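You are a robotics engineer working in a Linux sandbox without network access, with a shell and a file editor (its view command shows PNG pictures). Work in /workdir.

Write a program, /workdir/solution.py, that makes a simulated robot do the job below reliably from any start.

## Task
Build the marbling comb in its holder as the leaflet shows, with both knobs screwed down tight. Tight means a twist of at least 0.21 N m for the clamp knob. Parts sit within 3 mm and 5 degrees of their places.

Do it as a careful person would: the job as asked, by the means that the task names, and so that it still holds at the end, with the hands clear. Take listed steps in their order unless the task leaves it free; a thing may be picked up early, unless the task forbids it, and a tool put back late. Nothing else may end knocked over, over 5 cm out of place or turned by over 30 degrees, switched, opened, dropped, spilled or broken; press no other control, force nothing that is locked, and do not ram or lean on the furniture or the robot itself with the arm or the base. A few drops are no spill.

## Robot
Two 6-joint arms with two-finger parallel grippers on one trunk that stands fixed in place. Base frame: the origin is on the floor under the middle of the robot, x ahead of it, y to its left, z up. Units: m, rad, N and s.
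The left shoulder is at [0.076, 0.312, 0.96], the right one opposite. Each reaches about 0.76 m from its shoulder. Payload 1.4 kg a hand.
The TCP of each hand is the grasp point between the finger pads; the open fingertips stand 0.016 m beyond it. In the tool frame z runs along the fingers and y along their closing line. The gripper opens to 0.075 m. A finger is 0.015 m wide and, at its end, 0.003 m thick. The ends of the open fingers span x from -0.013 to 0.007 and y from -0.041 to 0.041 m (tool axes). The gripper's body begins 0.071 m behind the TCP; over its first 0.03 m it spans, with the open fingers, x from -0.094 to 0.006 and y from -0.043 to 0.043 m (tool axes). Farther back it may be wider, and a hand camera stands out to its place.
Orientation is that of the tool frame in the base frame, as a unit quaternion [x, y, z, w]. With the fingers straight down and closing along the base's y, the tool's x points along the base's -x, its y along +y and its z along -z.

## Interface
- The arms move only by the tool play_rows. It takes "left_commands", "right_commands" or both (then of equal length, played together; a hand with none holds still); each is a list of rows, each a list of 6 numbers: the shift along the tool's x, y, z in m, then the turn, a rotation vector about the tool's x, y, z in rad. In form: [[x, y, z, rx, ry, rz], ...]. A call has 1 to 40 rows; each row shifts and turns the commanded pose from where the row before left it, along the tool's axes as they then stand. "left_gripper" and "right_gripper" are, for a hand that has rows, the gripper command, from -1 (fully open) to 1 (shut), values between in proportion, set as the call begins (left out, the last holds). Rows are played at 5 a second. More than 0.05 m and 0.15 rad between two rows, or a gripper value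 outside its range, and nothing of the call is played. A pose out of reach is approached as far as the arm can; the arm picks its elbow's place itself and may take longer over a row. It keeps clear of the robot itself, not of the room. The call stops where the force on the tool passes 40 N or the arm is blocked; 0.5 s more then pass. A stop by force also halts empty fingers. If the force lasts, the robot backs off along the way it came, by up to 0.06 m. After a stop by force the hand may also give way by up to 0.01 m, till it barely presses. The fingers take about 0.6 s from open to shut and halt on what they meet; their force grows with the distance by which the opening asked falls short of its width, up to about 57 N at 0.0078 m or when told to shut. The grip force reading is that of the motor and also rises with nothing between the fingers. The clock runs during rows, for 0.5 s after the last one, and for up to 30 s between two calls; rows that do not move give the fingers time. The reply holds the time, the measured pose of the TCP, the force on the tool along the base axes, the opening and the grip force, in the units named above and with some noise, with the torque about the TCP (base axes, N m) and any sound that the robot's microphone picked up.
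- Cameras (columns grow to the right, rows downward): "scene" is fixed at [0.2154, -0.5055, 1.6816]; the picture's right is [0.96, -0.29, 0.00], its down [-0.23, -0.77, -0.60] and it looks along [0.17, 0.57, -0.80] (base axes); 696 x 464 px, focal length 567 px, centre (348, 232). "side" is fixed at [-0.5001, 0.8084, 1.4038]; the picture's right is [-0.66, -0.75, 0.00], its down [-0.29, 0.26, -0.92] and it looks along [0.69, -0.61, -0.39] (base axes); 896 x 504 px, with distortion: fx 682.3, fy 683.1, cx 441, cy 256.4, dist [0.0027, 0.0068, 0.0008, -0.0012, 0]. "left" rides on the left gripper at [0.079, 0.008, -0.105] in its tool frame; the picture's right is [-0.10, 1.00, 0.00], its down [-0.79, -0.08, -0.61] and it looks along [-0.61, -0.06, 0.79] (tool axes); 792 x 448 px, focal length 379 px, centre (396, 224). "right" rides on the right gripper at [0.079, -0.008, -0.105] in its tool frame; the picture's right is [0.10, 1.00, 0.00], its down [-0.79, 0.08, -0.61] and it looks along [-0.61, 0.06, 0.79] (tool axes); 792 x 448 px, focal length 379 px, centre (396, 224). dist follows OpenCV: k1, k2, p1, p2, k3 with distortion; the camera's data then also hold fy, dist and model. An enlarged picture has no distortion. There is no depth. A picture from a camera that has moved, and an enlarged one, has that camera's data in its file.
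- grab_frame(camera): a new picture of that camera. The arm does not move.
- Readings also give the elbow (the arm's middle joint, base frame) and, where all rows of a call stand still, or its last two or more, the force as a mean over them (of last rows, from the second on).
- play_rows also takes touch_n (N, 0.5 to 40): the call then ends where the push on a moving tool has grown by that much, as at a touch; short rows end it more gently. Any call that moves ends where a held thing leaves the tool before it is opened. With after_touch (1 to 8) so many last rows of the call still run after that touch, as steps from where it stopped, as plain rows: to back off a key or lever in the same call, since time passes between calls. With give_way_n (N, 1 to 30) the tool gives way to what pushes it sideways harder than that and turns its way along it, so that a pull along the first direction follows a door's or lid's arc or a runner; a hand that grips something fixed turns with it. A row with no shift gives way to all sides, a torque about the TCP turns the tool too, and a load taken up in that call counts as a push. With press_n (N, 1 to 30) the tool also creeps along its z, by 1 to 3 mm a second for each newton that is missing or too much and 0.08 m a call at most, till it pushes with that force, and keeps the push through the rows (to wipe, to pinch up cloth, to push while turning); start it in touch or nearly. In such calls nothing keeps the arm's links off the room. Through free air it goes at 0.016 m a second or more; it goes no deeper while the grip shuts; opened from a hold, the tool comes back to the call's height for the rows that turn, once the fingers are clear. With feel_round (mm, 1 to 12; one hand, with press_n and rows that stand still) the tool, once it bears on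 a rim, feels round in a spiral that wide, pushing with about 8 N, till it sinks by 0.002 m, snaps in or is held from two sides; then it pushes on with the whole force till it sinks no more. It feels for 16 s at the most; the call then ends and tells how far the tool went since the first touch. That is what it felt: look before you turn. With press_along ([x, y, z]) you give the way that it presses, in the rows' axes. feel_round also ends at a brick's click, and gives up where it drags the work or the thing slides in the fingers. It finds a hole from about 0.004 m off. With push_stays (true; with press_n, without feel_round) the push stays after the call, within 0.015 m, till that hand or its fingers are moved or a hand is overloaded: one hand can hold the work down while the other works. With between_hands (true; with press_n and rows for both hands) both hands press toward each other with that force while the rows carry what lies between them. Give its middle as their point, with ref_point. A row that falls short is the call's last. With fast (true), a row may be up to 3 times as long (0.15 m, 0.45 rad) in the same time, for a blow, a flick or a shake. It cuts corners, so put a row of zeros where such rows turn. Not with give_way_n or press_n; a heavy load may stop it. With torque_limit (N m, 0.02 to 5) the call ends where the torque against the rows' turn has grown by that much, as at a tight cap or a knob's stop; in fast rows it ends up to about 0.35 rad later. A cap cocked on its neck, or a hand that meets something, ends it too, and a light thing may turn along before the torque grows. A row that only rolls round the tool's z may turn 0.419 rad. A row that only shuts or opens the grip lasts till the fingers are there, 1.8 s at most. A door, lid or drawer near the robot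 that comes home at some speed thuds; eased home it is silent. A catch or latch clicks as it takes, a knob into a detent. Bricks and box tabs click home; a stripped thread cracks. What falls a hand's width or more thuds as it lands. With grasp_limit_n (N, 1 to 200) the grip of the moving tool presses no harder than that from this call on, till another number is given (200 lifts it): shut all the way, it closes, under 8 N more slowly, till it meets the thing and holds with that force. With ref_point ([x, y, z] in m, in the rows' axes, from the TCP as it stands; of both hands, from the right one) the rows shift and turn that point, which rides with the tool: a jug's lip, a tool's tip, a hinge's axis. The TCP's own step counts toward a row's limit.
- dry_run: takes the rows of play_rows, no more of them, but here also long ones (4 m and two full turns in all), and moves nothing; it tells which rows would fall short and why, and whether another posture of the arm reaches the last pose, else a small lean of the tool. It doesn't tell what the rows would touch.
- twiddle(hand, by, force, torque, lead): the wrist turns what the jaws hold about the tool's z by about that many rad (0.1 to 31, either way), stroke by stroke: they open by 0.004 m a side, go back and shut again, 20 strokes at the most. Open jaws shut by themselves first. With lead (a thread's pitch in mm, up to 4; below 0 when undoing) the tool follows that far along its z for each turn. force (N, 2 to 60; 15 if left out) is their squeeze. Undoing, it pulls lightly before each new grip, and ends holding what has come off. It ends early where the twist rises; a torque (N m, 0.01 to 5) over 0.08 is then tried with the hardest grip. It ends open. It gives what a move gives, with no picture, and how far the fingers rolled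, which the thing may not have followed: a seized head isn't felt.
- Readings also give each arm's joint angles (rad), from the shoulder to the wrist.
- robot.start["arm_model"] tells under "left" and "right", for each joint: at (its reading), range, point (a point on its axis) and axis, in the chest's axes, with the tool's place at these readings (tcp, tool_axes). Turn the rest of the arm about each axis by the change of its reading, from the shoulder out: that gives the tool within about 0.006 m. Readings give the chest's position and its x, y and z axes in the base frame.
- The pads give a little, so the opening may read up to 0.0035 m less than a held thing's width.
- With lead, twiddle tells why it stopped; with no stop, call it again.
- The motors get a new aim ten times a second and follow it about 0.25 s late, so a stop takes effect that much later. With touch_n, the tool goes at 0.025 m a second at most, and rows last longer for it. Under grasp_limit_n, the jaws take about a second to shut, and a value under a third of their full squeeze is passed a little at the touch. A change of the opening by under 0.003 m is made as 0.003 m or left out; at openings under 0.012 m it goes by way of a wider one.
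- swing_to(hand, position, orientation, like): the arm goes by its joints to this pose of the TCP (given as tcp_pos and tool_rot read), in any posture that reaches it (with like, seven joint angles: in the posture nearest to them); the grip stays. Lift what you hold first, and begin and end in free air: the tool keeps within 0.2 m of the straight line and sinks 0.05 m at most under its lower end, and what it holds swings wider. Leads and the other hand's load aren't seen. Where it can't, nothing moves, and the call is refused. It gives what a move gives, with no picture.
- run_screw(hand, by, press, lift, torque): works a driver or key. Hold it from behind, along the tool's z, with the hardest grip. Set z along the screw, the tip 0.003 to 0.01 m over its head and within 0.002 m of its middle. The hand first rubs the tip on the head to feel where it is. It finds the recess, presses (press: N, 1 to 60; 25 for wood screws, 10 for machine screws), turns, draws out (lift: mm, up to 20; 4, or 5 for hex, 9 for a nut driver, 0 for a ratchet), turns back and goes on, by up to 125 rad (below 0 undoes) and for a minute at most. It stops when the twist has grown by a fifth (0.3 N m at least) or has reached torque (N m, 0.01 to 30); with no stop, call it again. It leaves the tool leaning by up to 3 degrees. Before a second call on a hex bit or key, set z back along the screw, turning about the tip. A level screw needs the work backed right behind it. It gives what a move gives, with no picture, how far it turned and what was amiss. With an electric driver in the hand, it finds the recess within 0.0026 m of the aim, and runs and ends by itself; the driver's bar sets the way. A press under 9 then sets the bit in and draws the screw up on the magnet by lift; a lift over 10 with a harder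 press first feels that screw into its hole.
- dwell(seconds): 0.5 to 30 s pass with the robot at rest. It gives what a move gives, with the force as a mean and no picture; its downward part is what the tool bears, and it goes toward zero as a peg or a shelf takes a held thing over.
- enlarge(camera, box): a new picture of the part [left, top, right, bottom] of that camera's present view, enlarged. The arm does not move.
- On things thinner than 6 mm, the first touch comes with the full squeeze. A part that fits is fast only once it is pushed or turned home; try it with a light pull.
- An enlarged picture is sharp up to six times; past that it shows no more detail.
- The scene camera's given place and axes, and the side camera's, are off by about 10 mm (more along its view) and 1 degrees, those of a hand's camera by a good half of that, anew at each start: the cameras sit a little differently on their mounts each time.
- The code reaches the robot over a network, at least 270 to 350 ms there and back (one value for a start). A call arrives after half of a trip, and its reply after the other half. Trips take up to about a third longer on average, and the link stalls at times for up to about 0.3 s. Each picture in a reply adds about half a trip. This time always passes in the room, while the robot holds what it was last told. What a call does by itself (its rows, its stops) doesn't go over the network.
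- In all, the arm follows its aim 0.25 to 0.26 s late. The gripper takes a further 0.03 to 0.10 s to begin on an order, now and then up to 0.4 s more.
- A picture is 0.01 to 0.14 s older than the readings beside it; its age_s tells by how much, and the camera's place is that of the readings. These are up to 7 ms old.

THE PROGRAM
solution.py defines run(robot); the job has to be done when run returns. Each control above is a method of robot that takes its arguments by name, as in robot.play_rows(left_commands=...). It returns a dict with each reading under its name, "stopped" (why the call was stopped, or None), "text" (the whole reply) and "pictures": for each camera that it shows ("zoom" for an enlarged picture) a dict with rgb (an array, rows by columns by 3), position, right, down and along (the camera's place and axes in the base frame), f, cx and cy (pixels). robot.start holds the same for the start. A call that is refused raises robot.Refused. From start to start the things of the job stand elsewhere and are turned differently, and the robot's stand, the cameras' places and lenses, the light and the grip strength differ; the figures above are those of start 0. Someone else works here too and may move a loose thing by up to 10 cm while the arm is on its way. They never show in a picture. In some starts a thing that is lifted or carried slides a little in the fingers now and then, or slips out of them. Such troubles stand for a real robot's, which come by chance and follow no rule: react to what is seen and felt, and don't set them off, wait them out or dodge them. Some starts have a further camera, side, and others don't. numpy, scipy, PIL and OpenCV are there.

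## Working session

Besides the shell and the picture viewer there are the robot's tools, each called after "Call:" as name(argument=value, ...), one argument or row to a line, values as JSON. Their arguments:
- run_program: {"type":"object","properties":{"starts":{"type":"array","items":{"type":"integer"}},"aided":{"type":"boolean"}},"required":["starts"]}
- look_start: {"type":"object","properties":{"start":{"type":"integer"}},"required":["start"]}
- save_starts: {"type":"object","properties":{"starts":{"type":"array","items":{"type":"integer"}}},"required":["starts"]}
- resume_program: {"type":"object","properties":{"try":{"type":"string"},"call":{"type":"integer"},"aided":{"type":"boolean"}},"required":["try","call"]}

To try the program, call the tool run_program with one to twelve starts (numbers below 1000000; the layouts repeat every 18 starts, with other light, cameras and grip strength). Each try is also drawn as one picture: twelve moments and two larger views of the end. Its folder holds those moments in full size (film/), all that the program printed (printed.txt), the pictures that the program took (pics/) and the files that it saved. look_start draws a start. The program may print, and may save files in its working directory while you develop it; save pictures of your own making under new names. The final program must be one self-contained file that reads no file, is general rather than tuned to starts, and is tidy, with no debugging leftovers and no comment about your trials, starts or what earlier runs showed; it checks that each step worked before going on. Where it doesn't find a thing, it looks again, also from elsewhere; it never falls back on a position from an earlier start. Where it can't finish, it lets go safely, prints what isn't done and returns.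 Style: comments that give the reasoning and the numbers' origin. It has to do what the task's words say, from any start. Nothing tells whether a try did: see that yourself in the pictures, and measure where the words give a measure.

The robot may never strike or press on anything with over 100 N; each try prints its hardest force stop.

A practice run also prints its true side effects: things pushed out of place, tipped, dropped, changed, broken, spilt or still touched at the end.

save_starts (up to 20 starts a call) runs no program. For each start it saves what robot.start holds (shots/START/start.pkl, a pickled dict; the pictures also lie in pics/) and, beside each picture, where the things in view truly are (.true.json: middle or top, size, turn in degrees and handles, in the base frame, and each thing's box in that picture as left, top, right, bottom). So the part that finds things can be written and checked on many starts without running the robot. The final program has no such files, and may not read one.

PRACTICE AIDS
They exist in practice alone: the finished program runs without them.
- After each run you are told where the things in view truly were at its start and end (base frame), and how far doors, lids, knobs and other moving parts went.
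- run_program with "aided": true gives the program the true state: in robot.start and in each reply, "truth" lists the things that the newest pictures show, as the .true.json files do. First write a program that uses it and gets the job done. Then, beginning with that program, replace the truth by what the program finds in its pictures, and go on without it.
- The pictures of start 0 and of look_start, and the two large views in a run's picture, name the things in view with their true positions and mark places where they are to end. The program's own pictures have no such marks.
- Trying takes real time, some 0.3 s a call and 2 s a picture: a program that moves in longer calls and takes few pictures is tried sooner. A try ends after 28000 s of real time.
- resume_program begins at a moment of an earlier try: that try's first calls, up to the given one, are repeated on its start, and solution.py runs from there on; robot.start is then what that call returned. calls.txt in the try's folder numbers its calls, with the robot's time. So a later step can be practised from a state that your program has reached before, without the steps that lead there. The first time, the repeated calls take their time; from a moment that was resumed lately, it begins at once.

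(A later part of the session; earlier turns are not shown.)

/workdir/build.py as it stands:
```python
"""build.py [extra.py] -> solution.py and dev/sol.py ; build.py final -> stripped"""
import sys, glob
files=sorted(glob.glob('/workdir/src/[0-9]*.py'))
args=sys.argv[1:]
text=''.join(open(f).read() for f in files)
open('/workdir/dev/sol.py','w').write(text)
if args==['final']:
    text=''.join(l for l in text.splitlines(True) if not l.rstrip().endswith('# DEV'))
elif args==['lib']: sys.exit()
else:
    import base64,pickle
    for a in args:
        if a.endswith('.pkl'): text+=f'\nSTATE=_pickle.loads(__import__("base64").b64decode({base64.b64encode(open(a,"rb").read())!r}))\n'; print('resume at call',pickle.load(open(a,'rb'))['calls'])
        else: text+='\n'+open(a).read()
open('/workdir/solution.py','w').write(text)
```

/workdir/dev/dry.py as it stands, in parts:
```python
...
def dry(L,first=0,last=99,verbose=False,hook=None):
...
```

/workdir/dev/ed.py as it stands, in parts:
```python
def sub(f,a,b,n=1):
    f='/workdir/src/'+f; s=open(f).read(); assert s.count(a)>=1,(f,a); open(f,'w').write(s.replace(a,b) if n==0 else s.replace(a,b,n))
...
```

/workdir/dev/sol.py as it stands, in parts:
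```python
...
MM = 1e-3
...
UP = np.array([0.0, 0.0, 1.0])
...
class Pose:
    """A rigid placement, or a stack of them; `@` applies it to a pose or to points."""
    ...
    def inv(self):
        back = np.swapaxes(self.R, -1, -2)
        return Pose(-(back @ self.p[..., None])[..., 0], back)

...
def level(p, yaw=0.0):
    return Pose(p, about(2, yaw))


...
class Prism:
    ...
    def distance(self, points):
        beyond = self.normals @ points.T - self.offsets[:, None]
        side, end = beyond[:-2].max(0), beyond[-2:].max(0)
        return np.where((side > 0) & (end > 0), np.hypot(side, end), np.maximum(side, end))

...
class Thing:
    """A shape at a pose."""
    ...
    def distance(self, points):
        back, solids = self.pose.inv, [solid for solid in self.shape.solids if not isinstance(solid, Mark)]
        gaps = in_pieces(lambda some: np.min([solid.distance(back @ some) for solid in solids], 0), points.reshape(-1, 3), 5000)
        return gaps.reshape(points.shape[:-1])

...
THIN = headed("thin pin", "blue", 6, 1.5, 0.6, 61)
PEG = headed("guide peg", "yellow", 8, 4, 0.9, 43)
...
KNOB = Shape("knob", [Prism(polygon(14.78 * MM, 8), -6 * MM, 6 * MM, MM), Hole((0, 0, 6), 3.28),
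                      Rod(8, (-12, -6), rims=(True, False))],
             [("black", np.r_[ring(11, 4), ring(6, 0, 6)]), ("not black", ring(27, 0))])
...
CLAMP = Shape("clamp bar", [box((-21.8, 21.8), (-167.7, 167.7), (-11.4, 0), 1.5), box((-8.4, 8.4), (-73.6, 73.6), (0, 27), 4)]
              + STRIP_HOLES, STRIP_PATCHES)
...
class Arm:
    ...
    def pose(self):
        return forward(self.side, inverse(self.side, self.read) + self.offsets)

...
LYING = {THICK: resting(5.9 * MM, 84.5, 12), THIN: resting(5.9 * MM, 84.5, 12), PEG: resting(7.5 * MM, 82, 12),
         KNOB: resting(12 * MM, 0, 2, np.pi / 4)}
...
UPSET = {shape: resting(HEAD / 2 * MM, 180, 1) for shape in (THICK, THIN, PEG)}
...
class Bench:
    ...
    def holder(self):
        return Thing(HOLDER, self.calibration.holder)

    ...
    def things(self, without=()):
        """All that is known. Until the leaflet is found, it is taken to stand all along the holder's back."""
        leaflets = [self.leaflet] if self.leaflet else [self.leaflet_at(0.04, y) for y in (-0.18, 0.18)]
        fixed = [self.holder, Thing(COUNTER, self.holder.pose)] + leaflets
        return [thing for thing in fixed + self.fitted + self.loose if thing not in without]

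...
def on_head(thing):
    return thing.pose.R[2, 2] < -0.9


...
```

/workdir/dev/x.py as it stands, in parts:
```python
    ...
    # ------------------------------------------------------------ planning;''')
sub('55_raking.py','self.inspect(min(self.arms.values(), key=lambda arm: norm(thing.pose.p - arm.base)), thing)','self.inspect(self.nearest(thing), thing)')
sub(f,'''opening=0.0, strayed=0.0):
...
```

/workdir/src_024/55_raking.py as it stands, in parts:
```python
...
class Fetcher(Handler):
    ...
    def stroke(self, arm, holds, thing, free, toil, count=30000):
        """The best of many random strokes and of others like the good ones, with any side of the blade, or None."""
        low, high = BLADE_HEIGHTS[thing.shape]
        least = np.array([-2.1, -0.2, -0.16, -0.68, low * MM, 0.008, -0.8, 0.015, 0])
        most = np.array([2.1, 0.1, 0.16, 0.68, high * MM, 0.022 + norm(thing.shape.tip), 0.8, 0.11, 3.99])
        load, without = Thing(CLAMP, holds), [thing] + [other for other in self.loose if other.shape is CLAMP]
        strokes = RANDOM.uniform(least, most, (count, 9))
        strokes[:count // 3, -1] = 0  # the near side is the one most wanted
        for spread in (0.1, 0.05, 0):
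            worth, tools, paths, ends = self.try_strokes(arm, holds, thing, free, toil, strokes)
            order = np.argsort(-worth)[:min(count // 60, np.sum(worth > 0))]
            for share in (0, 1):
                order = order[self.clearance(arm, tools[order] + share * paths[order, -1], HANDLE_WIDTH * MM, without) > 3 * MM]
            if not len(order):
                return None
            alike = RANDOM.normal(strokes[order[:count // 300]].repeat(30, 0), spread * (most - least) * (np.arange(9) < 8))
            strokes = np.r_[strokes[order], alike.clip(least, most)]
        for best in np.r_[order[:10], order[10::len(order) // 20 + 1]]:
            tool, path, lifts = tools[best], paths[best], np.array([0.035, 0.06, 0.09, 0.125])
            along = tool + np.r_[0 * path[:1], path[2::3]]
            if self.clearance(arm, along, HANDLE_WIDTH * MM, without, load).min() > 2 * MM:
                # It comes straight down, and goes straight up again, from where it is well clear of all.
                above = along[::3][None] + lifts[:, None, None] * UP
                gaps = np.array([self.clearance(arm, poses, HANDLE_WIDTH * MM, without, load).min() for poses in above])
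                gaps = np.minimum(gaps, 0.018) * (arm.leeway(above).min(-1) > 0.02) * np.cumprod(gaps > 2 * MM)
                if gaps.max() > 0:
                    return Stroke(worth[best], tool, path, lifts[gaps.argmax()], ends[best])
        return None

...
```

```bash
cd /workdir/dev; cat dry.py; cat t61.py; cat all.sh
```

```text
"""whole job on a kinematic stand-in, with beliefs taken as true"""
from sv import *
import sol,traceback,os
def dry(L,first=0,last=99,verbose=False,hook=None):
    b,V=work(L); out=[]; st=dict(clock=0,calls=0,strokes=0,worst=(1,''),lee=(1,''),ctx='',looks=0)
    class Rob:
        class Refused(Exception): pass
        def play_rows(s,**k):
            h=[h for h in SIDE if h+'_commands' in k][0]; a=b.arms[h]; rows=np.array(k[h+'_commands']); r=dict(a.reply)
            assert len(rows)<=40 and norm(rows[:,:3]).max()<=.05 and norm(rows[:,3:]).max()<=.15,rows
            T=a.read; P=[]
            for row in rows: T=T@Pose(row[:3],turn(row[3:])); P.append(T)
            P=Pose([p.p for p in P],[p.R for p in P]); q=inverse(h,P); true=forward(h,q+a.offsets)
            if h+'_gripper' in k: r[h+'_opening']=(1-k[h+'_gripper'])*.0375
            who=[f.name for f in traceback.extract_stack() if f.name not in('play','line','swing','shift','play_rows')][-2:]
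            lee=a.leeway(true).min(); st['lee']=min(st['lee'],(round(float(lee),2),who,st['ctx']))
            if 'grasp' not in who:
                gap=b.clearance(a,true,max(r[h+'_opening'],a.width if a.load else 0)).min(); st['worst']=min(st['worst'],(round(float(gap),4),who,st['ctx']))
                if gap<0.001 and verbose: print('GAP',round(gap/MM,1),who,st['ctx'])
            r[h+'_tcp_pos']=T.p; r[h+'_tool_rot']=Rotation.from_matrix(T.R.copy()).as_quat(); r['stopped']=None; r['text']=''
            st['clock']+=.2*len(rows)+.9; st['calls']+=1; r['clock']=st['clock']
            if 'torque_limit' in k:
                st['strokes']+=1
                if st['strokes']%3==0: r['stopped']='torque'; T=P[0]; r[h+'_tcp_pos']=T.p; r[h+'_tool_rot']=Rotation.from_matrix(T.R.copy()).as_quat()
            r[h+'_torque']=[0,0,1.0 if "twist" in who and st['strokes'] and st["strokes"]%3==0 and len(rows)==3 else 0]
            return r
    for a in b.arms.values():
        a.robot=Rob(); a.read=a.aim=a.command(spot(a.side,0.28,0.43,0.98,10,12)); a.opening=0.0
        a.reply=dict(a.reply,**{a.side+'_opening':0.0})
    def look(a,at=None,width=None): st['clock']+=.6; st['looks']+=1; v=a.foresee(); v.number=0; return v
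    def grasp(s,arm,shape,width,squeeze): arm.play([],width-.5*MM,hold=3); arm.width=arm.opening
    def inspect(s,arm,thing,near=None,opening=0.0,strayed=0.0):
        if strayed:
            for _ in range(50):
                thing.pose=Pose(st['end']+RANDOM.normal(size=3)*[1,1,0]*(.004 if thing.shape is KNOB else .012)*(_<49),about(2,RANDOM.uniform(-1,1))@thing.pose.R)
                if min(o.distance(thing.pose@thing.shape.skin).min() for o in s.things([thing]))>0: break
        real(s,arm,thing,near,opening,strayed)
    def stroke(s,*a,**k):
        r=realstroke(s,*a,**k)
        if r: st['end']=r.end
        return r
    def note(*a):
        if a[0]=='STEP': st['ctx']=f'{a[1]}'
        if verbose and a[0] in('viewpoint','PLAN','STROKE','ROOM','STEP','TROUBLE','face','meeting','toil'): print(*a)
        if a[0]=='PLAN' and (a[3]<.5 or a[-1] is not None): out.append(f'{st["ctx"]}:{a[1][:5]}{a[2][0]}{a[3]}'+('>' if a[-1] is not None else ''))
        if a[0]=='STROKE': out.append(f'~{a[1][0]}{a[2]}')
        if a[0]=='ROOM': out.append(f'T{a[2]}:{a[4]-a[3]}')
        if a[0]=='TROUBLE':
            out.append(f'!!{st["ctx"]} {a[1]} '+'/'.join(f.name for f in traceback.extract_tb(a[1].__traceback__)[1:])); st['b']=b
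            if os.environ.get('STOP'): pickle.dump(dict(arms={h:(x.read,x.aim,x.opening,x.load and (x.load.shape.name,x.load.pose),x.width) for h,x in b.arms.items()},loose=[(t.shape.name,t.pose) for t in b.loose],fitted=[(t.shape.name,t.pose) for t in b.fitted],at_work=[x.side for x in b.at_work]),open(f'/workdir/v/stop{L}.pkl','wb')); raise SystemError
    real,realstroke=Handler.inspect,Fetcher.stroke
    sol.note=note; sol.keep=lambda *a:0; sol.checkpoint=lambda *a:0; Arm.look=look; Builder.grasp=grasp; Builder.inspect=inspect; Builder.stroke=stroke
    sol.locate=lambda views,thing,*a,**k:Fit(thing.pose,1.,100,1.,None); sol.colour_match=lambda v,p,*a,**k:np.ones(p.p.shape[:-1]) if p.p.ndim>1 else 1.0; sol.anneal=lambda f,s,*a,**k:(np.zeros(len(s)),0)
    b.survey=lambda:0; b.find_things=lambda v:0; sol.FIRST[0]=first
    places=list(PLACES0)
    for shape,at in places[:first]:
        b.loose.remove(b.find(shape)); b.fitted.append(Thing(shape,b.holder.pose@Pose(np.array(at)*MM)))
    sol.PLACES=places[:last]; t0=time.time()
    if hook: hook(b,st)
    try: left=b.build(); b.withdraw()
    except SystemError: left='stopped'
    except Exception: left=traceback.format_exc()[-700:]
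    print(L,left or 'ok',f'{st["clock"]:.0f}s {st["calls"]}c {st["looks"]}v cpu{time.time()-t0:.0f}',' '.join(out),'GAP',st['worst'],'LEE',st['lee'],flush=True)
    return b
PLACES0=list(PLACES)
if __name__=='__main__':
    import os
    sol.print=lambda *a:0
    for L in map(int,sys.argv[1:]): dry(L,int(os.environ.get('F',0)),int(os.environ.get('T',99)),bool(os.environ.get('VV')))

def reload(L):
    b,V=work(L); d=pickle.load(open(f'/workdir/v/stop{L}.pkl','rb')); S={x.name:x for x in vars(sol).values() if isinstance(x,Shape)}; T=lambda t:t and Thing(S[t[0]],t[1])
    for h,(r,aim,o,l,w) in d['arms'].items(): a=b.arms[h]; a.read,a.aim,a.opening,a.load,a.width=r,aim,o,T(l),w
    b.loose=list(map(T,d['loose'])); b.fitted=list(map(T,d['fitted'])); b.at_work={b.arms[h] for h in d['at_work']}
    return b
from dry import *
sol.print=lambda *a:0
shape={'p':PEG,'k':KNOB}[sys.argv[2]]; x,y,yaw=map(float,sys.argv[3:6])
def hook(b,st):
    H=b.holder.pose; t=min((t for t in b.loose if t.shape is shape),key=lambda t:-(H.inv@t.pose.p)[0])
    foot=(H.inv@b.leaflet.pose.p)/MM; print('leaflet',foot.round(),'holder',H.p.round(3))
    t.pose=Pose(np.r_[(H@(np.array([foot[0]-x,y,0])*MM))[:2],t.pose.p[2]],about(2,yaw*DEG-t.pose.yaw)@t.pose.R)
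dry(int(sys.argv[1]),13 if shape is PEG else 15,15 if shape is PEG else 16,True,hook)
#!/bin/bash
cd /workdir/dev; (OMP_NUM_THREADS=1 python $1 0 1 2 3 4 5 6 7 8 > o1.txt 2>&1 &  OMP_NUM_THREADS=1 python $1 9 10 11 12 13 14 15 16 17 > o2.txt 2>&1; wait); cat o1.txt o2.txt
```

```bash
cd /workdir/dev; cat > t72.py <<'E'
from dry import *
sol.print=lambda *a:0
# t72.py L kind rest x y
for spec in sys.argv[1:]:
    L,k,r,x,y=spec.split(','); shape={'p':PEG,'k':KNOB,'t':THIN}[k]
    def hook(b,st):
        H=b.holder.pose; t=min((t for t in b.loose if t.shape is shape),key=lambda t:abs((H.inv@t.pose.p)[1]-float(y)*MM))
        t.pose=level(H@(np.array([float(x),float(y),-71])*MM),0.3)@UPSET[shape][int(r)]
        print(spec,'gap',round(min(o.distance(t.pose@shape.skin).min() for o in b.things([t]))/MM),end=' ')
    a={'p':(13,15),'k':(17,19),'t':(12,13)}[k]
    dry(int(L),*a,bool(os.environ.get('VV')),hook)
E
(OMP_NUM_THREADS=1 timeout 560 python t72.py 14,p,0,-21,-229 14,p,0,-160,-376 14,p,0,-60,-190 14,p,0,70,-236  14,t,0,-70,-200 14,t,0,-70,0 > o1.txt 2>&1 & OMP_NUM_THREADS=1 timeout 560 python t72.py 5,k,0,-70,-230 5,k,0,-70,300 5,k,2,-70,-230 5,k,4,-70,-230  5,k,6,-70,230 5,k,10,-70,-230 5,k,13,-70,230 > o2.txt 2>&1; wait); cut -c1-330 o1.txt o2.txt
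```

```text
14,p,0,-21,-229 gap 21 14 ok 182s 75c 18v cpu153 13:clampr0.21 ~r0.037 ~r0.033 13:clampr0.13 !!13 a guide peg is out of reach insert/fetch_for/fetch 14:clampr0.17 14:clampr0.13 !!14 a guide peg is out of reach insert/fetch_for/fetch GAP (0.0018, ['descend', 'settle'], '14') LEE (0.06, ['set_down', 'go'], '13')
14,p,0,-160,-376 gap 55 14 ok 769s 281c 47v cpu209 13:clampr0.06 ~r0.01 ~r0.009 ~r0.007 ~r0.42 ~r0.004 ~r0.026 ~r0.056 ~r0.002 13:clampr0.18 ~r0.092 ~r0.009 ~r0.008 ~r0.01 ~r0.007 ~r0.004 ~r0.005 ~r0.007 !!13 a guide peg is out of reach insert/fetch_for/fetch 14:clampr0.04> 14:clampl0.04 ~l0.01 ~l0.01 ~l0.009 ~l0.005 ~l0.001 14:
14,p,0,-60,-190 gap 12 14 ok 640s 213c 36v cpu179 13:clampr0.06 ~r0.012 ~r0.037 ~r0.01 ~r0.011 ~r0.01 ~r0.01 ~r0.009 ~r0.008 13:clampr0.04 ~r0.008 ~r0.006 ~r0.005 ~r0.006 ~r0.004 ~r0.005 ~r0.006 ~r0.005 !!13 a guide peg is out of reach insert/fetch_for/fetch 14:clampr0.04 ~r0.004 ~r0.005 ~r0.002 ~r0.002 ~r0.003 ~r0.002 !!14 a cl
5,k,0,-70,-230 gap -12 5 ok 150s 53c 10v cpu19 !!17 a knob is out of reach screw_on/fetch_for/fetch T50:139 !!18 a knob is out of reach screw_on/fetch_for/fetch T55:137 GAP (-0.0022, ['screw_on', 'tighten'], '17') LEE (0.26, ['empty_hands', 'rise'], '18')
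5,k,0,-70,300 gap 21 5 ok 204s 81c 18v cpu8 T50:139 18:knobl0.45> T55:137 GAP (-0.0022, ['screw_on', 'tighten'], '17') LEE (0.22, ['set_down', 'go'], '18')
5,k,2,-70,-230 gap -11 5 ok 149s 53c 10v cpu18 !!17 a knob is out of reach screw_on/fetch_for/fetch T50:139 !!18 a knob is out of reach screw_on/fetch_for/fetch T55:137 GAP (-0.0022, ['screw_on', 'tighten'], '17') LEE (0.21, ['empty_hands', 'rise'], '17')
5,k,4,-70,-230 gap -12 5 ok 154s 53c 10v cpu23 !!17 a knob is out of reach screw_on/fetch_for/fetch T50:139 !!18 a knob is out of reach screw_on/fetch_for/fetch T55:137 GAP (-0.0022, ['screw_on', 'tighten'], '17') LEE (0.24, ['empty_hands', 'rise'], '17')
5,k,6,-70,230 gap -9 5 ok 161s 61c 13v cpu11 T50:139 !!18 a knob is out of reach screw_on/fetch_for/fetch T55:137 GAP (-0.0022, ['screw_on', 'tighten'], '17') LEE (0.26, ['empty_hands', 'rise'], '18')
5,k,10,-70,-230 gap -13 5 ok 148s 53c 10v cpu26 !!17 a knob is out of reach screw_on/fetch_for/fetch T50:139 !!18 a knob is out of reach screw_on/fetch_for/fetch T55:137 GAP (-0.0022, ['screw_on', 'tighten'], '17') LEE (0.2, ['view_of', 'go'], '18')
5,k,13,-70,230 gap -10 5 ok 166s 61c 13v cpu12 T50:139 !!18 a knob is out of reach screw_on/fetch_for/fetch T55:137 GAP (-0.0022, ['screw_on', 'tighten'], '17') LEE (0.26, ['empty_hands', 'rise'], '18')
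```

```bash
cd /workdir/dev; cat > p1.py <<'E'
from ed import *
sub('55_raking.py','''        load, without = Thing(CLAMP, holds), [thing]''','''        if on_head(thing) and thing.shape is not KNOB:  # no grip turns it that far: a short stroke against its shaft fells it
            least[[4, 7]], most[[4, 7]] = (0.026, 0.03), (0.032, 0.04)
        load, without = Thing(CLAMP, holds), [thing]''')
E
python p1.py; cd ..; python build.py lib; cd dev
python - <<'E'
s=open('dry.py').read()
s=s.replace("""        if strayed:
            for _ in range(50):""","""        if strayed:
            if on_head(thing) and thing.shape is not KNOB: thing.pose=Pose(thing.pose.p+2*MM*UP,LYING[thing.shape][6].R); st['end']=st['end']+2*MM*UP
            for _ in range(50):""")
open('dry.py','w').write(s)
E
(OMP_NUM_THREADS=1 timeout 560 python t72.py 14,p,0,-21,-229 14,p,0,-160,-376 14,p,0,-60,-190 14,p,0,170,-256  14,t,0,-70,-200 14,t,0,-70,0 > o1.txt 2>&1 & OMP_NUM_THREADS=1 timeout 560 python t72.py 5,k,0,-60,-340 5,k,0,-70,300 5,k,2,-60,-340 5,k,4,-60,-340  5,k,6,-70,300 5,k,10,-60,-340 5,k,13,-70,300 5,k,16,-70,300 5,k,8,-70,300 > o2.txt 2>&1; wait); sed 's/GAP.*//' o1.txt o2.txt | cut -c1-330
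```

```text
14,p,0,-21,-229 gap 21 14 ok 187s 78c 21v cpu60 13:clampr0.34 ~r0.056 ~r0.02 13:guider0.34> 14:guidel0.23> 
14,p,0,-160,-376 gap 55 14 ok 167s 71c 20v cpu34 13:clampr0.06 ~r0.01 13:guider0.67> 14:guidel0.23> 
14,p,0,-60,-190 gap 12 14 ok 171s 65c 16v cpu155 13:clampr0.17 ~r0.029 13:clampl0.04 ~l0.009 !!13 a guide peg is out of reach insert/fetch_for/fetch 14:clampr0.11 !!14 a clamp bar is out of reach insert/fetch_for/fetch/rake/fetch 
14,p,0,170,-256 gap 41 14 ok 209s 85c 22v cpu57 13:clampr0.46 ~r0.076 ~r0.106 ~r0.109 13:guider0.16> 14:guidel0.23> 
14,t,0,-70,-200 gap 24 14 ok 114s 46c 12v cpu49 12:clampr0.28 ~r0.05 12:thin r0.57> 
14,t,0,-70,0 gap 19 14 ok 117s 46c 12v cpu75 12:clampr0.25 ~r0.056 12:thin r0.51> 
5,k,0,-60,-340 gap 53 5 ok 203s 81c 18v cpu8 17:knobr0.49> T50:139 T55:137 
5,k,0,-70,300 gap 21 5 ok 204s 81c 18v cpu8 T50:139 18:knobl0.45> T55:137 
5,k,2,-60,-340 gap 53 5 ok 146s 53c 10v cpu11 !!17 a knob is out of reach screw_on/fetch_for/fetch T50:139 !!18 a knob is out of reach screw_on/fetch_for/fetch T55:137 
5,k,4,-60,-340 gap 59 5 ok 175s 69c 16v cpu5 T50:139 T55:137 
5,k,6,-70,300 gap 23 5 ok 212s 83c 18v cpu9 T50:139 18:knobl0.49> T55:137 
5,k,10,-60,-340 gap 53 5 ok 172s 69c 16v cpu4 T50:139 T55:137 
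5,k,13,-70,300 gap 20 5 ok 195s 81c 18v cpu9 T50:139 18:knobl0.86> T55:137 
5,k,16,-70,300 gap 19 5 ok 173s 69c 16v cpu4 T50:139 T55:137 
5,k,8,-70,300 gap 21 5 ok 214s 83c 18v cpu10 T50:139 18:knobl0.26> T55:137 
```

```bash
cd /workdir; python build.py lib; grep -n "on_head" src/*.py | cut -c1-170; cd dev; (F=13 ./all.sh dry.py > all.txt 2>&1 &) ; cat ../src/30_arm.py
```

```text
src/50_handling.py:55:def on_head(thing):
src/50_handling.py:64:    if standing(thing) or on_head(thing):
src/50_handling.py:65:        flip = Pose(R=about(1, np.pi * on_head(thing)))
src/50_handling.py:152:        rests = ON_EDGE if thing.shape is KNOB and on_head(thing) else LYING[thing.shape]  # no hand turns it over in one go
src/55_raking.py:107:        if on_head(thing) and thing.shape is not KNOB:  # no grip turns it that far: a short stroke against its shaft fells it

# ---------------------------------------------------------------- the arms
# Link sizes and joint ranges are those of robot.start["arm_model"]. The six angles used here are:
# bearing, lean of the upper arm, bend of the elbow, bend of the wrist, side swing and roll.

UPPER_ARM, FOREARM, WRIST_LINK = 0.264, 0.25224, 0.074
WRIST_TO_TCP = np.array([0.044, 0, 0.1663])
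JOINT_LOW = np.array([-2.0, -1.5, 0.46, -1.27, -1.48, -2.02])  # the elbow is kept off its stretched, singular end
JOINT_HIGH = np.array([2.0, 2.0, 2.3, 1.74, 1.48, 2.02])  # and from folding the hand into the arm's own base


def arm_base(side):
    return np.array([0.06, 0.3 * SIDE[side], 0.96])


def link_ends(side, q):
    """The elbow, the forearm's end and the wrist's middle at joint angles q."""
    leans = np.cumsum(q[..., 1:4], -1)
    out, up = (np.cumsum(trig(leans) * [UPPER_ARM, FOREARM, WRIST_LINK], -1) for trig in (np.sin, np.cos))
    return arm_base(side) + np.stack([(out + 0.02) * np.cos(q[..., :1]), (out + 0.02) * np.sin(q[..., :1]), up], -1)


def forward(side, q):
    """The tool's pose at joint angles q."""
    R = about(2, q[..., 0]) @ about(1, q[..., 1:4].sum(-1)) @ about(0, -q[..., 4]) @ about(2, q[..., 5])
    return Pose(link_ends(side, q)[..., 2, :] + R @ WRIST_TO_TCP, R)


def inverse(side, pose):
    """The joint angles for a tool pose; out of reach the elbow's bend comes out negative."""
    wrist = pose.p - pose.R @ WRIST_TO_TCP - arm_base(side)
    R = about(2, -bearing(wrist)) @ pose.R
    last = np.arctan2(R[..., 0, 2], R[..., 2, 2]) % (2 * np.pi)
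    out = norm(wrist[..., :2]) - 0.02 - WRIST_LINK * np.sin(last)
    up = wrist[..., 2] - WRIST_LINK * np.cos(last)
    cosine = (out ** 2 + up ** 2 - UPPER_ARM ** 2 - FOREARM ** 2) / (2 * UPPER_ARM * FOREARM)
    bend = np.arccos(np.clip(cosine, -1, 1))
    lean = np.arctan2(out, up) - np.arctan2(FOREARM * np.sin(bend), UPPER_ARM + FOREARM * np.cos(bend))
    return np.stack([bearing(wrist), lean, bend + np.minimum(1 - cosine, 0), last - lean - bend,
                     np.arcsin(np.clip(R[..., 1, 2], -1, 1)), np.arctan2(R[..., 1, 0], R[..., 1, 1])], -1)


def nominal_mount(side):
    """The hand camera in the tool frame, as the robot gives it."""
    s = SIDE[side]
    axes = np.array([[-0.0975 * s, 0.9952, 0], [-0.7872, -0.0772 * s, -0.6119], [-0.609, -0.0596 * s, 0.791]])
    return Pose([0.0792, 0.0078 * s, -0.1047], turn(turn_vector(axes.T)))


# A finger's outline as its own camera sees it, in mm, with y counted outward from the pad.
FINGER_OUTLINE = np.array([(-41.5, 0.6, -31.4), (-6.2, -0.4, 13.8), (6.2, -0.2, 15.3), (8.0, 1.8, 13.6),
                           (8.3, 6.4, -13.5), (9.1, 21.2, -51.3)])
# Slices through a finger: z, far x, near x and thickness.
FINGER_SLICES = np.array([(15.5, -6, 5, 2), (12, -8, 8, 2.5), (4, -14, 8, 4), (-14, -28, 8.5, 6.5), (-34, -47, 9, 14),
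                          (-50, -74, 9, 22), (-51, -94, 9, 23), (-68, -94, 9, 23)])
CAMERA_RADIUS, CAMERA_BEHIND = 21, 9  # mm: a ball round the camera, its middle this far behind the lens


def on_finger(points, finger, opening):
    return points * MM * [1, finger, 1] + [0, finger * opening / 2, 0]


def finger_cover(view, mount, opening):
    """The pixels that the hand's own fingers and their rail cover."""
    corners = [[(x, y, z) for x, y in ((far, 0), (near, 0), (near, thick))] for z, far, near, thick in FINGER_SLICES]
    corners.append([(-94, 0, -90), (9, 0, -90), (9, 30, -90)])
    pieces = [on_finger(np.array(a + b), s, opening) for s in (-1, 1) for a, b in zip(corners, corners[1:])]
    pieces.append(grid([8], (-60, 60), (-57, -90)) * MM)
    cover = np.zeros(view.covered.shape, np.uint8)
    for piece in pieces:
        pixels = view.project(view.pose @ mount.inv @ piece).clip(-9000, 9000)
        cv2.fillConvexPoly(cover, cv2.convexHull(pixels.round().astype(np.int32)), 1)
    return cv2.dilate(cover, np.ones((5, 5), np.uint8)) > 0


def hand_distance(points, opening, camera):
    """No more than the distance of points (tool frame) from the hand, whose sizes are in mm here."""
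    x, y, z = np.moveaxis(points / MM, -1, 0)
    y = np.abs(y)
    far, near, thick = (np.interp(-z, -FINGER_SLICES[:, 0], FINGER_SLICES[:, k]) for k in (1, 2, 3))
    out = y - opening / 2 / MM
    parts = [(0.8 * (far - x), x - near, -out, 0.92 * (out - thick), z - 15.5, -71 - z),  # the fingers
             (-94 - x, x - 9, -out, out - 23, z + 51, -71 - z),  # their carriages
             (-94 - x, x - 9, y - 45, z + 68, -101 - z),  # their drive
             (np.hypot(x + 44, y) - 35, z + 101, -260 - z),  # the wrist
             (-x, x - 80, y - 18, z + 100, -140 - z),  # the camera's bracket
             (norm(points - camera) / MM - CAMERA_RADIUS,)]
    return functools.reduce(np.minimum, (functools.reduce(np.maximum, part) for part in parts)) * MM


def hand_corners(openings):
    """For each opening, the points of the hand, camera aside, that can be its lowest."""
    slices = np.array([(x, s * y, z, s) for z, far, near, thick in FINGER_SLICES for x in (far, near) for y in (0, thick) for s in (-1, 1)])
    corners = np.vstack([slices, grid((-94, 9), (-45, 45), (-68, -101), [0])])
    return corners[:, :3] * MM + np.multiply.outer(openings / 2, np.outer(corners[:, 3], [0, 1, 0]))


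# A hand as the other hand has to reckon with it: fingers, drive, wrist and camera.
HAND = Shape("hand", [box((-45, 9), (-40, 40), (-35, 16)), box((-94, 9), (-48, 48), (-101, -35)),
                      Rod(39, (-260, -101), (-44, 0)), box((9, 108), (-32, 32), (-140, -85))])
LINKS = [Shape("link", [Rod(50, (0, length / MM))]) for length in (UPPER_ARM, FOREARM, WRIST_LINK)]
for limb in [HAND] + LINKS:
    limb.skin = limb.skin[::5]


class Arm:
    """One arm. Poses are true poses in the base frame: the joints' offsets are put in and taken out here."""

    def __init__(self, robot, side):
        self.robot, self.side, self.base = robot, side, arm_base(side)
        self.offsets, self.mount, self.white = np.zeros(6), nominal_mount(side), None
        self.load, self.width = None, 0.0  # the thing held, in the tool frame, and the opening that it gave
        self.lens = robot.start["pictures"][side]
        self.take(robot.start)
        self.aim, self.rests = self.read, 0  # the pose last commanded, as the motors would read it
        # The place given with a picture is about a millimetre off the motors' readings, by a steady shift.
        self.picture_shift = (View(self.lens).pose @ nominal_mount(side).inv).p - self.read.p

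    def take(self, reply):
        self.reply = reply
        self.read = Pose(reply[self.side + "_tcp_pos"], Rotation.from_quat(reply[self.side + "_tool_rot"]).as_matrix())
        self.opening = reply[self.side + "_opening"]
        self.force = np.array(reply.get(self.side + "_mean force", reply[self.side + "_ft_force"]))
        self.torque = np.array(reply[self.side + "_torque"])

    @property
    def pose(self):
        return forward(self.side, inverse(self.side, self.read) + self.offsets)

    def held(self, pose=None):
        """The thing in the hand, where it is now or would be with the tool at a pose."""
        return self.load.at((pose or self.pose) @ self.load.pose)

    def body(self):
        """The arm's links and its hand, as things."""
        q = self.joints(self.pose)
        poses = Pose(np.vstack([self.base, link_ends(self.side, q)[:2]]), about(2, q[0]) @ about(1, np.cumsum(q[1:4])))
        return [Thing(link, poses[k]) for k, link in enumerate(LINKS)] + [Thing(HAND, self.pose)]

    def check_load(self):
        if self.load and self.opening < max(self.width - 4 * MM, self.width / 2):
            name, self.load = self.load.shape.name, None
            raise Trouble(f"a {name} has slipped out of the fingers")

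    def joints(self, pose):
        return inverse(self.side, pose) - self.offsets

    def leeway(self, pose):
        """How far, in rad, the nearest joint stays from its limit at a pose (negative: out of reach)."""
        q = self.joints(pose)
        return np.minimum(q - JOINT_LOW, JOINT_HIGH - q).min(-1)

    def play(self, aims, opening=None, hold=0, **options):
        """Plays one row for each aim; returns why it stopped early, if it did."""
        if _ONLINE[0] and self.reply["clock"] > LIMIT[0]: raise TimeoutError  # DEV
        aims = list(aims)
        aims += [aims[-1] if aims else self.aim] * hold
        if opening is not None:
            options[self.side + "_gripper"] = float(np.clip(1 - opening / 0.0375, -1, 1))
        for first in range(0, len(aims), 40):
            rows, before = [], self.aim
            for aim in aims[first:first + 40]:
                step, self.aim = self.aim.inv @ aim, aim
                rows.append(np.r_[step.p, turn_vector(step.R)].tolist())
            try:
                self.take(self.robot.play_rows(**{self.side + "_commands": rows}, **options))
            except self.robot.Refused as refusal:
                self.aim = before
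                raise Trouble(f"the robot refuses a move: {refusal}") from refusal
            lag = self.aim.minus(self.read)
            note("play", self.side, self.reply["clock"], len(rows), self.pose.p, (lag[:3] / MM).round(1), (lag[3:] / DEG).round(1), self.force, self.torque, self.opening, self.reply[self.side + "_grip_force"], self.reply["stopped"] or "", *[l for l in self.reply["text"].splitlines() if "sound" in l.lower() or "hear" in l.lower()])  # DEV
            if self.reply["stopped"] or norm(lag[:3]) > 0.02:
                note("STOP", self.reply["text"][:600])  # DEV
                if not self.reply["stopped"] and norm(self.force) > 8:  # the aim still holds and makes the arm press
                    self.line(self.read)
                    return "it has met something"
                self.aim, self.rests = self.read, 0  # the robot has dropped its old aim
                return self.reply["stopped"] or "fell short"
        return None

    def find_aim(self):
        """After a stop the aim is only roughly known. At rest in free air it lies at the tool, give or take 2 mm."""
        if norm(self.force) < 8:
            self.rests += 1
            change = self.read.minus(self.aim) / min(self.rests, 5)
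            self.aim = self.aim.turned(change[3:], self.aim.p) + change[:3]

    def swing(self, *poses, pace=1.0, **options):
        """Goes through poses on straight lines in joint space, which stay within the joints' ranges."""
        q, aims = inverse(self.side, self.aim), []
        for pose in poses:
            goal = self.joints(pose)
            fine = forward(self.side, np.linspace(q, goal, 21))
            steps = np.abs(fine[1:].minus(fine[:-1]))
            rows = 20 * max(norm(steps[:, :3]).max() / 0.046, norm(steps[:, 3:]).max() / 0.14) / pace
            aims += list(forward(self.side, np.linspace(q, goal, int(rows) + 2)[1:]))
            q = goal
        return self.play(aims, **options)

    def command(self, pose):
        """What the motors read when the tool is truly at a pose."""
        return forward(self.side, self.joints(pose))

    def line(self, aim, pace=1.0, **options):
        """Moves the aim on a straight line."""
        start, change = self.aim, aim.minus(self.aim)
        rows = int(max(norm(change[:3]) / 0.046, norm(change[3:]) / 0.14) / pace) + 1
        steps = np.linspace(0, 1, rows + 1)[1:, None] * change
        return self.play(start.turned(steps[:, 3:], start.p) + steps[:, :3], **options)

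    def shift(self, change, **options):
        """Moves the tool by a vector, keeping the strain with which the soft joints now follow their aim."""
        return self.line(self.aim_for(self.pose + change), **options)

    def rise(self, height, **options):
        """Lifts the tool by a height, or as far as the arm reaches."""
        for step in np.linspace(height, 0, 5, endpoint=False):
            if self.leeway(self.pose + step * UP) > min(0, self.leeway(self.pose)) - 0.1:
                return self.shift(step * UP, **options)
        return None

    def aim_for(self, pose):
        """The aim that takes the tool to a pose if each joint trails its aim as it does now."""
        trail = inverse(self.side, self.aim) - inverse(self.side, self.read)
        return forward(self.side, self.joints(pose) + trail)

    def settle(self, goal, point=(0, 0, 0), within=(0.6 * MM, 1.2 * MM), tries=6, **options):
        """Corrects the aim till a point of the tool is where the goal pose has it, `within` (level, in height)."""
        for attempt in range(tries + 1):
            error = self.pose @ point - goal @ point
            note("settle", (error / MM).round(1), (self.pose.minus(goal)[3:] / DEG).round(1))  # DEV
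            if norm(error[:2]) < within[0] and abs(error[2]) < within[1]:
                return True
            aim = self.aim_for(goal)
            blocked = norm(self.force) > 12 or (norm(aim.p - self.read.p) > 14 * MM and attempt > 0)  # beyond the joints' friction
            if attempt == tries or blocked or self.line(aim, hold=2, **options):
                return False

    def foresee(self, opening=None):
        """A view that only tells where points would show in a picture taken now."""
        view = View(self.lens, self.pose @ self.mount, self.white)
        view.covered = finger_cover(view, self.mount, self.opening if opening is None else opening)
        return view

    def look(self, at=None, width=None):
        """A picture from the hand's camera; enlarged to `width` metres round the point `at`, if given."""
        if at is None:
            picture = self.robot.grab_frame(camera=self.side)["pictures"][self.side]
        else:
            whole = self.foresee()
            half = np.array([1, 0.565]) * np.clip(whole.f * width / 2 / norm(at - whole.pose.p), 66, 390)
            middle = np.clip(whole.project(at), half, whole.size - half)
            box_ = np.r_[middle - half, middle + half].tolist()
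            picture = self.robot.enlarge(camera=self.side, box=box_)["pictures"]["zoom"]
        view = View(picture, white=None if at is None else self.white)
        read = view.pose @ nominal_mount(self.side).inv + -self.picture_shift
        note("look", self.side, (read.minus(self.read)[:3] / MM).round(2), (read.minus(self.read)[3:] / DEG).round(2))  # DEV
        self.read = read  # the arm creeps on for a second after a move, and this reading is the newer one
        view.side, view.angles, view.opening = self.side, inverse(self.side, read), self.opening
        self.place(view)
        keep_view(view, self.mount)  # DEV
        return view

    def place(self, view):
        """Gives a view its camera's pose by the present calibration."""
        view.pose = forward(self.side, view.angles + self.offsets) @ self.mount
        view.covered = finger_cover(view, self.mount, view.opening)

    def find_mount(self, views):
        """Finds where the camera truly sits from the open fingers' outline, dark against what lies behind."""
        wires = [Wire(on_finger(FINGER_OUTLINE, s, self.opening)[::s], 1.5 * MM) for s in (-1, 1)]
        fingers = Thing(Shape("fingers", wires), Pose())
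        for view in views:
            view.pose, view.covered = nominal_mount(self.side), np.zeros_like(view.covered)
        points, tangents = (v[::3] for v in outline(views[0], fingers))
        along = unit(views[0].project(points + 1e-4 * tangents) - views[0].project(points))
        outward = 3 * np.c_[along[:, 1], -along[:, 0]]

        def contrast(shifts):
            pixels = views[0].project(points + shifts[:, None])
            steps = [view.brightness(pixels + outward) - view.brightness(pixels - outward) for view in views]
            return np.clip(steps, -0.3, 0.3).mean((0, 2))

        shift, _ = anneal(contrast, [15 * MM] * 3, 1000)
        fit = track(views, fingers.at(Pose(shift)), [5 * MM] * 3 + [0.2 * DEG] * 3, (4, 3, 2))
        if fit.share > 0.85:
            self.mount = fit.pose.inv @ nominal_mount(self.side)
        for view in views:
            self.place(view)
        note("mount", self.side, fit.share, (self.mount.minus(nominal_mount(self.side)) / [MM, MM, MM, DEG, DEG, DEG]).round(2))  # DEV
        return fit.share > 0.85


class Calibration:
    """The holder's pose and both arms' offsets, fitted to all pictures of the holder so far.

    The motors' readings are degrees off, but by offsets that stay put: with them the tool is known to
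    under a millimetre. The unknowns are the holder (x, y, z, yaw) and, for each arm, six joint offsets
    and a small shift of the camera and turn round the TCP, of which the fingers' outline tells little.
    """

    USUAL = np.r_[0.6, 0, 0.811, 0, np.zeros(24)]
    SPREAD = np.r_[0.045, 0.045, 0.004, 0.04, np.tile([0.03, 0.012, 0.012, 0.05, 0.04, 0.04] + [0.0002] * 3 + [0.005] * 3, 2)]
    NOISE = np.diag([0.6 * MM] * 3 + [0.12 * DEG] * 3) ** 2  # what the joints' play leaves unexplained

    def __init__(self, arms):
        self.arms, self.x, self.covariance = arms, self.USUAL.copy(), np.diag(self.SPREAD ** 2)
        self.mounts, self.sightings = {}, {side: [] for side in arms}
        self.holder = level(self.x[:3])

    def unknowns(self, side, x):
        own = x[4:16] if side == "left" else x[16:]
        return own[:6], self.mounts[side].turned(own[9:], np.zeros(3)) + own[6:9]

    def add(self, view, fit):
        """Takes in one sighting of the holder, tracked round the camera's place."""
        whiten = np.linalg.cholesky(np.linalg.inv(4 * np.linalg.inv(fit.information) + self.NOISE)).T
        camera, sightings = fit.pose.inv @ view.pose, self.sightings[view.side]
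        sightings.append((view.angles, camera.p, camera.R, whiten))
        del sightings[8:-30]  # the first, widely spread ones and the latest
        stacks = {side: [np.array(v) for v in zip(*seen)] for side, seen in self.sightings.items() if seen}

        def residuals(x):
            parts = [(x - self.USUAL) / self.SPREAD]
            for side, (angles, p, R, whiten) in stacks.items():
                offsets, mount = self.unknowns(side, x)
                error = (level(x[:3], x[3]) @ Pose(p, R)).minus(forward(side, angles + offsets) @ mount)
                parts.append((whiten @ error[..., None]).ravel())
            return np.concatenate(parts)

        self.x, self.covariance = gauss_newton(residuals, self.x, 4 if len(sightings) < 6 else 1)
        self.holder = level(self.x[:3], self.x[3])
        for side in stacks:
            self.arms[side].offsets, self.arms[side].mount = self.unknowns(side, self.x)

    def doubt(self, view):
        """A root of the covariance with which the holder's pose round this view's camera is foreseen."""
        self.mounts.setdefault(view.side, self.arms[view.side].mount)

        def camera(x):
            offsets, mount = self.unknowns(view.side, x)
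            seen = self.holder @ level(x[:3], x[3]).inv @ forward(view.side, view.angles + offsets) @ mount
            return seen.minus(view.pose)

        J = jacobian(camera, self.x)
        return np.linalg.cholesky(J @ self.covariance @ J.T + 4 * self.NOISE)

    def sight(self, view, tries=4):
        """Finds the empty holder in a view from an arm that is not yet well known, and learns from it."""
        for _ in range(tries):
            if self.sightings[view.side] and len(outline(view, Thing(HOLDER, self.holder))[0]) < 250:
                break
            fit = locate([view], Thing(HOLDER, self.holder), self.doubt(view), pivot=view.pose.p, tries=0)
            note("sight", view.side, 0, round(fit.share, 2), fit.count)  # DEV
            if fit.share > 0.86 and fit.count > 250:
                self.add(view, fit)
                return True
        return False
```

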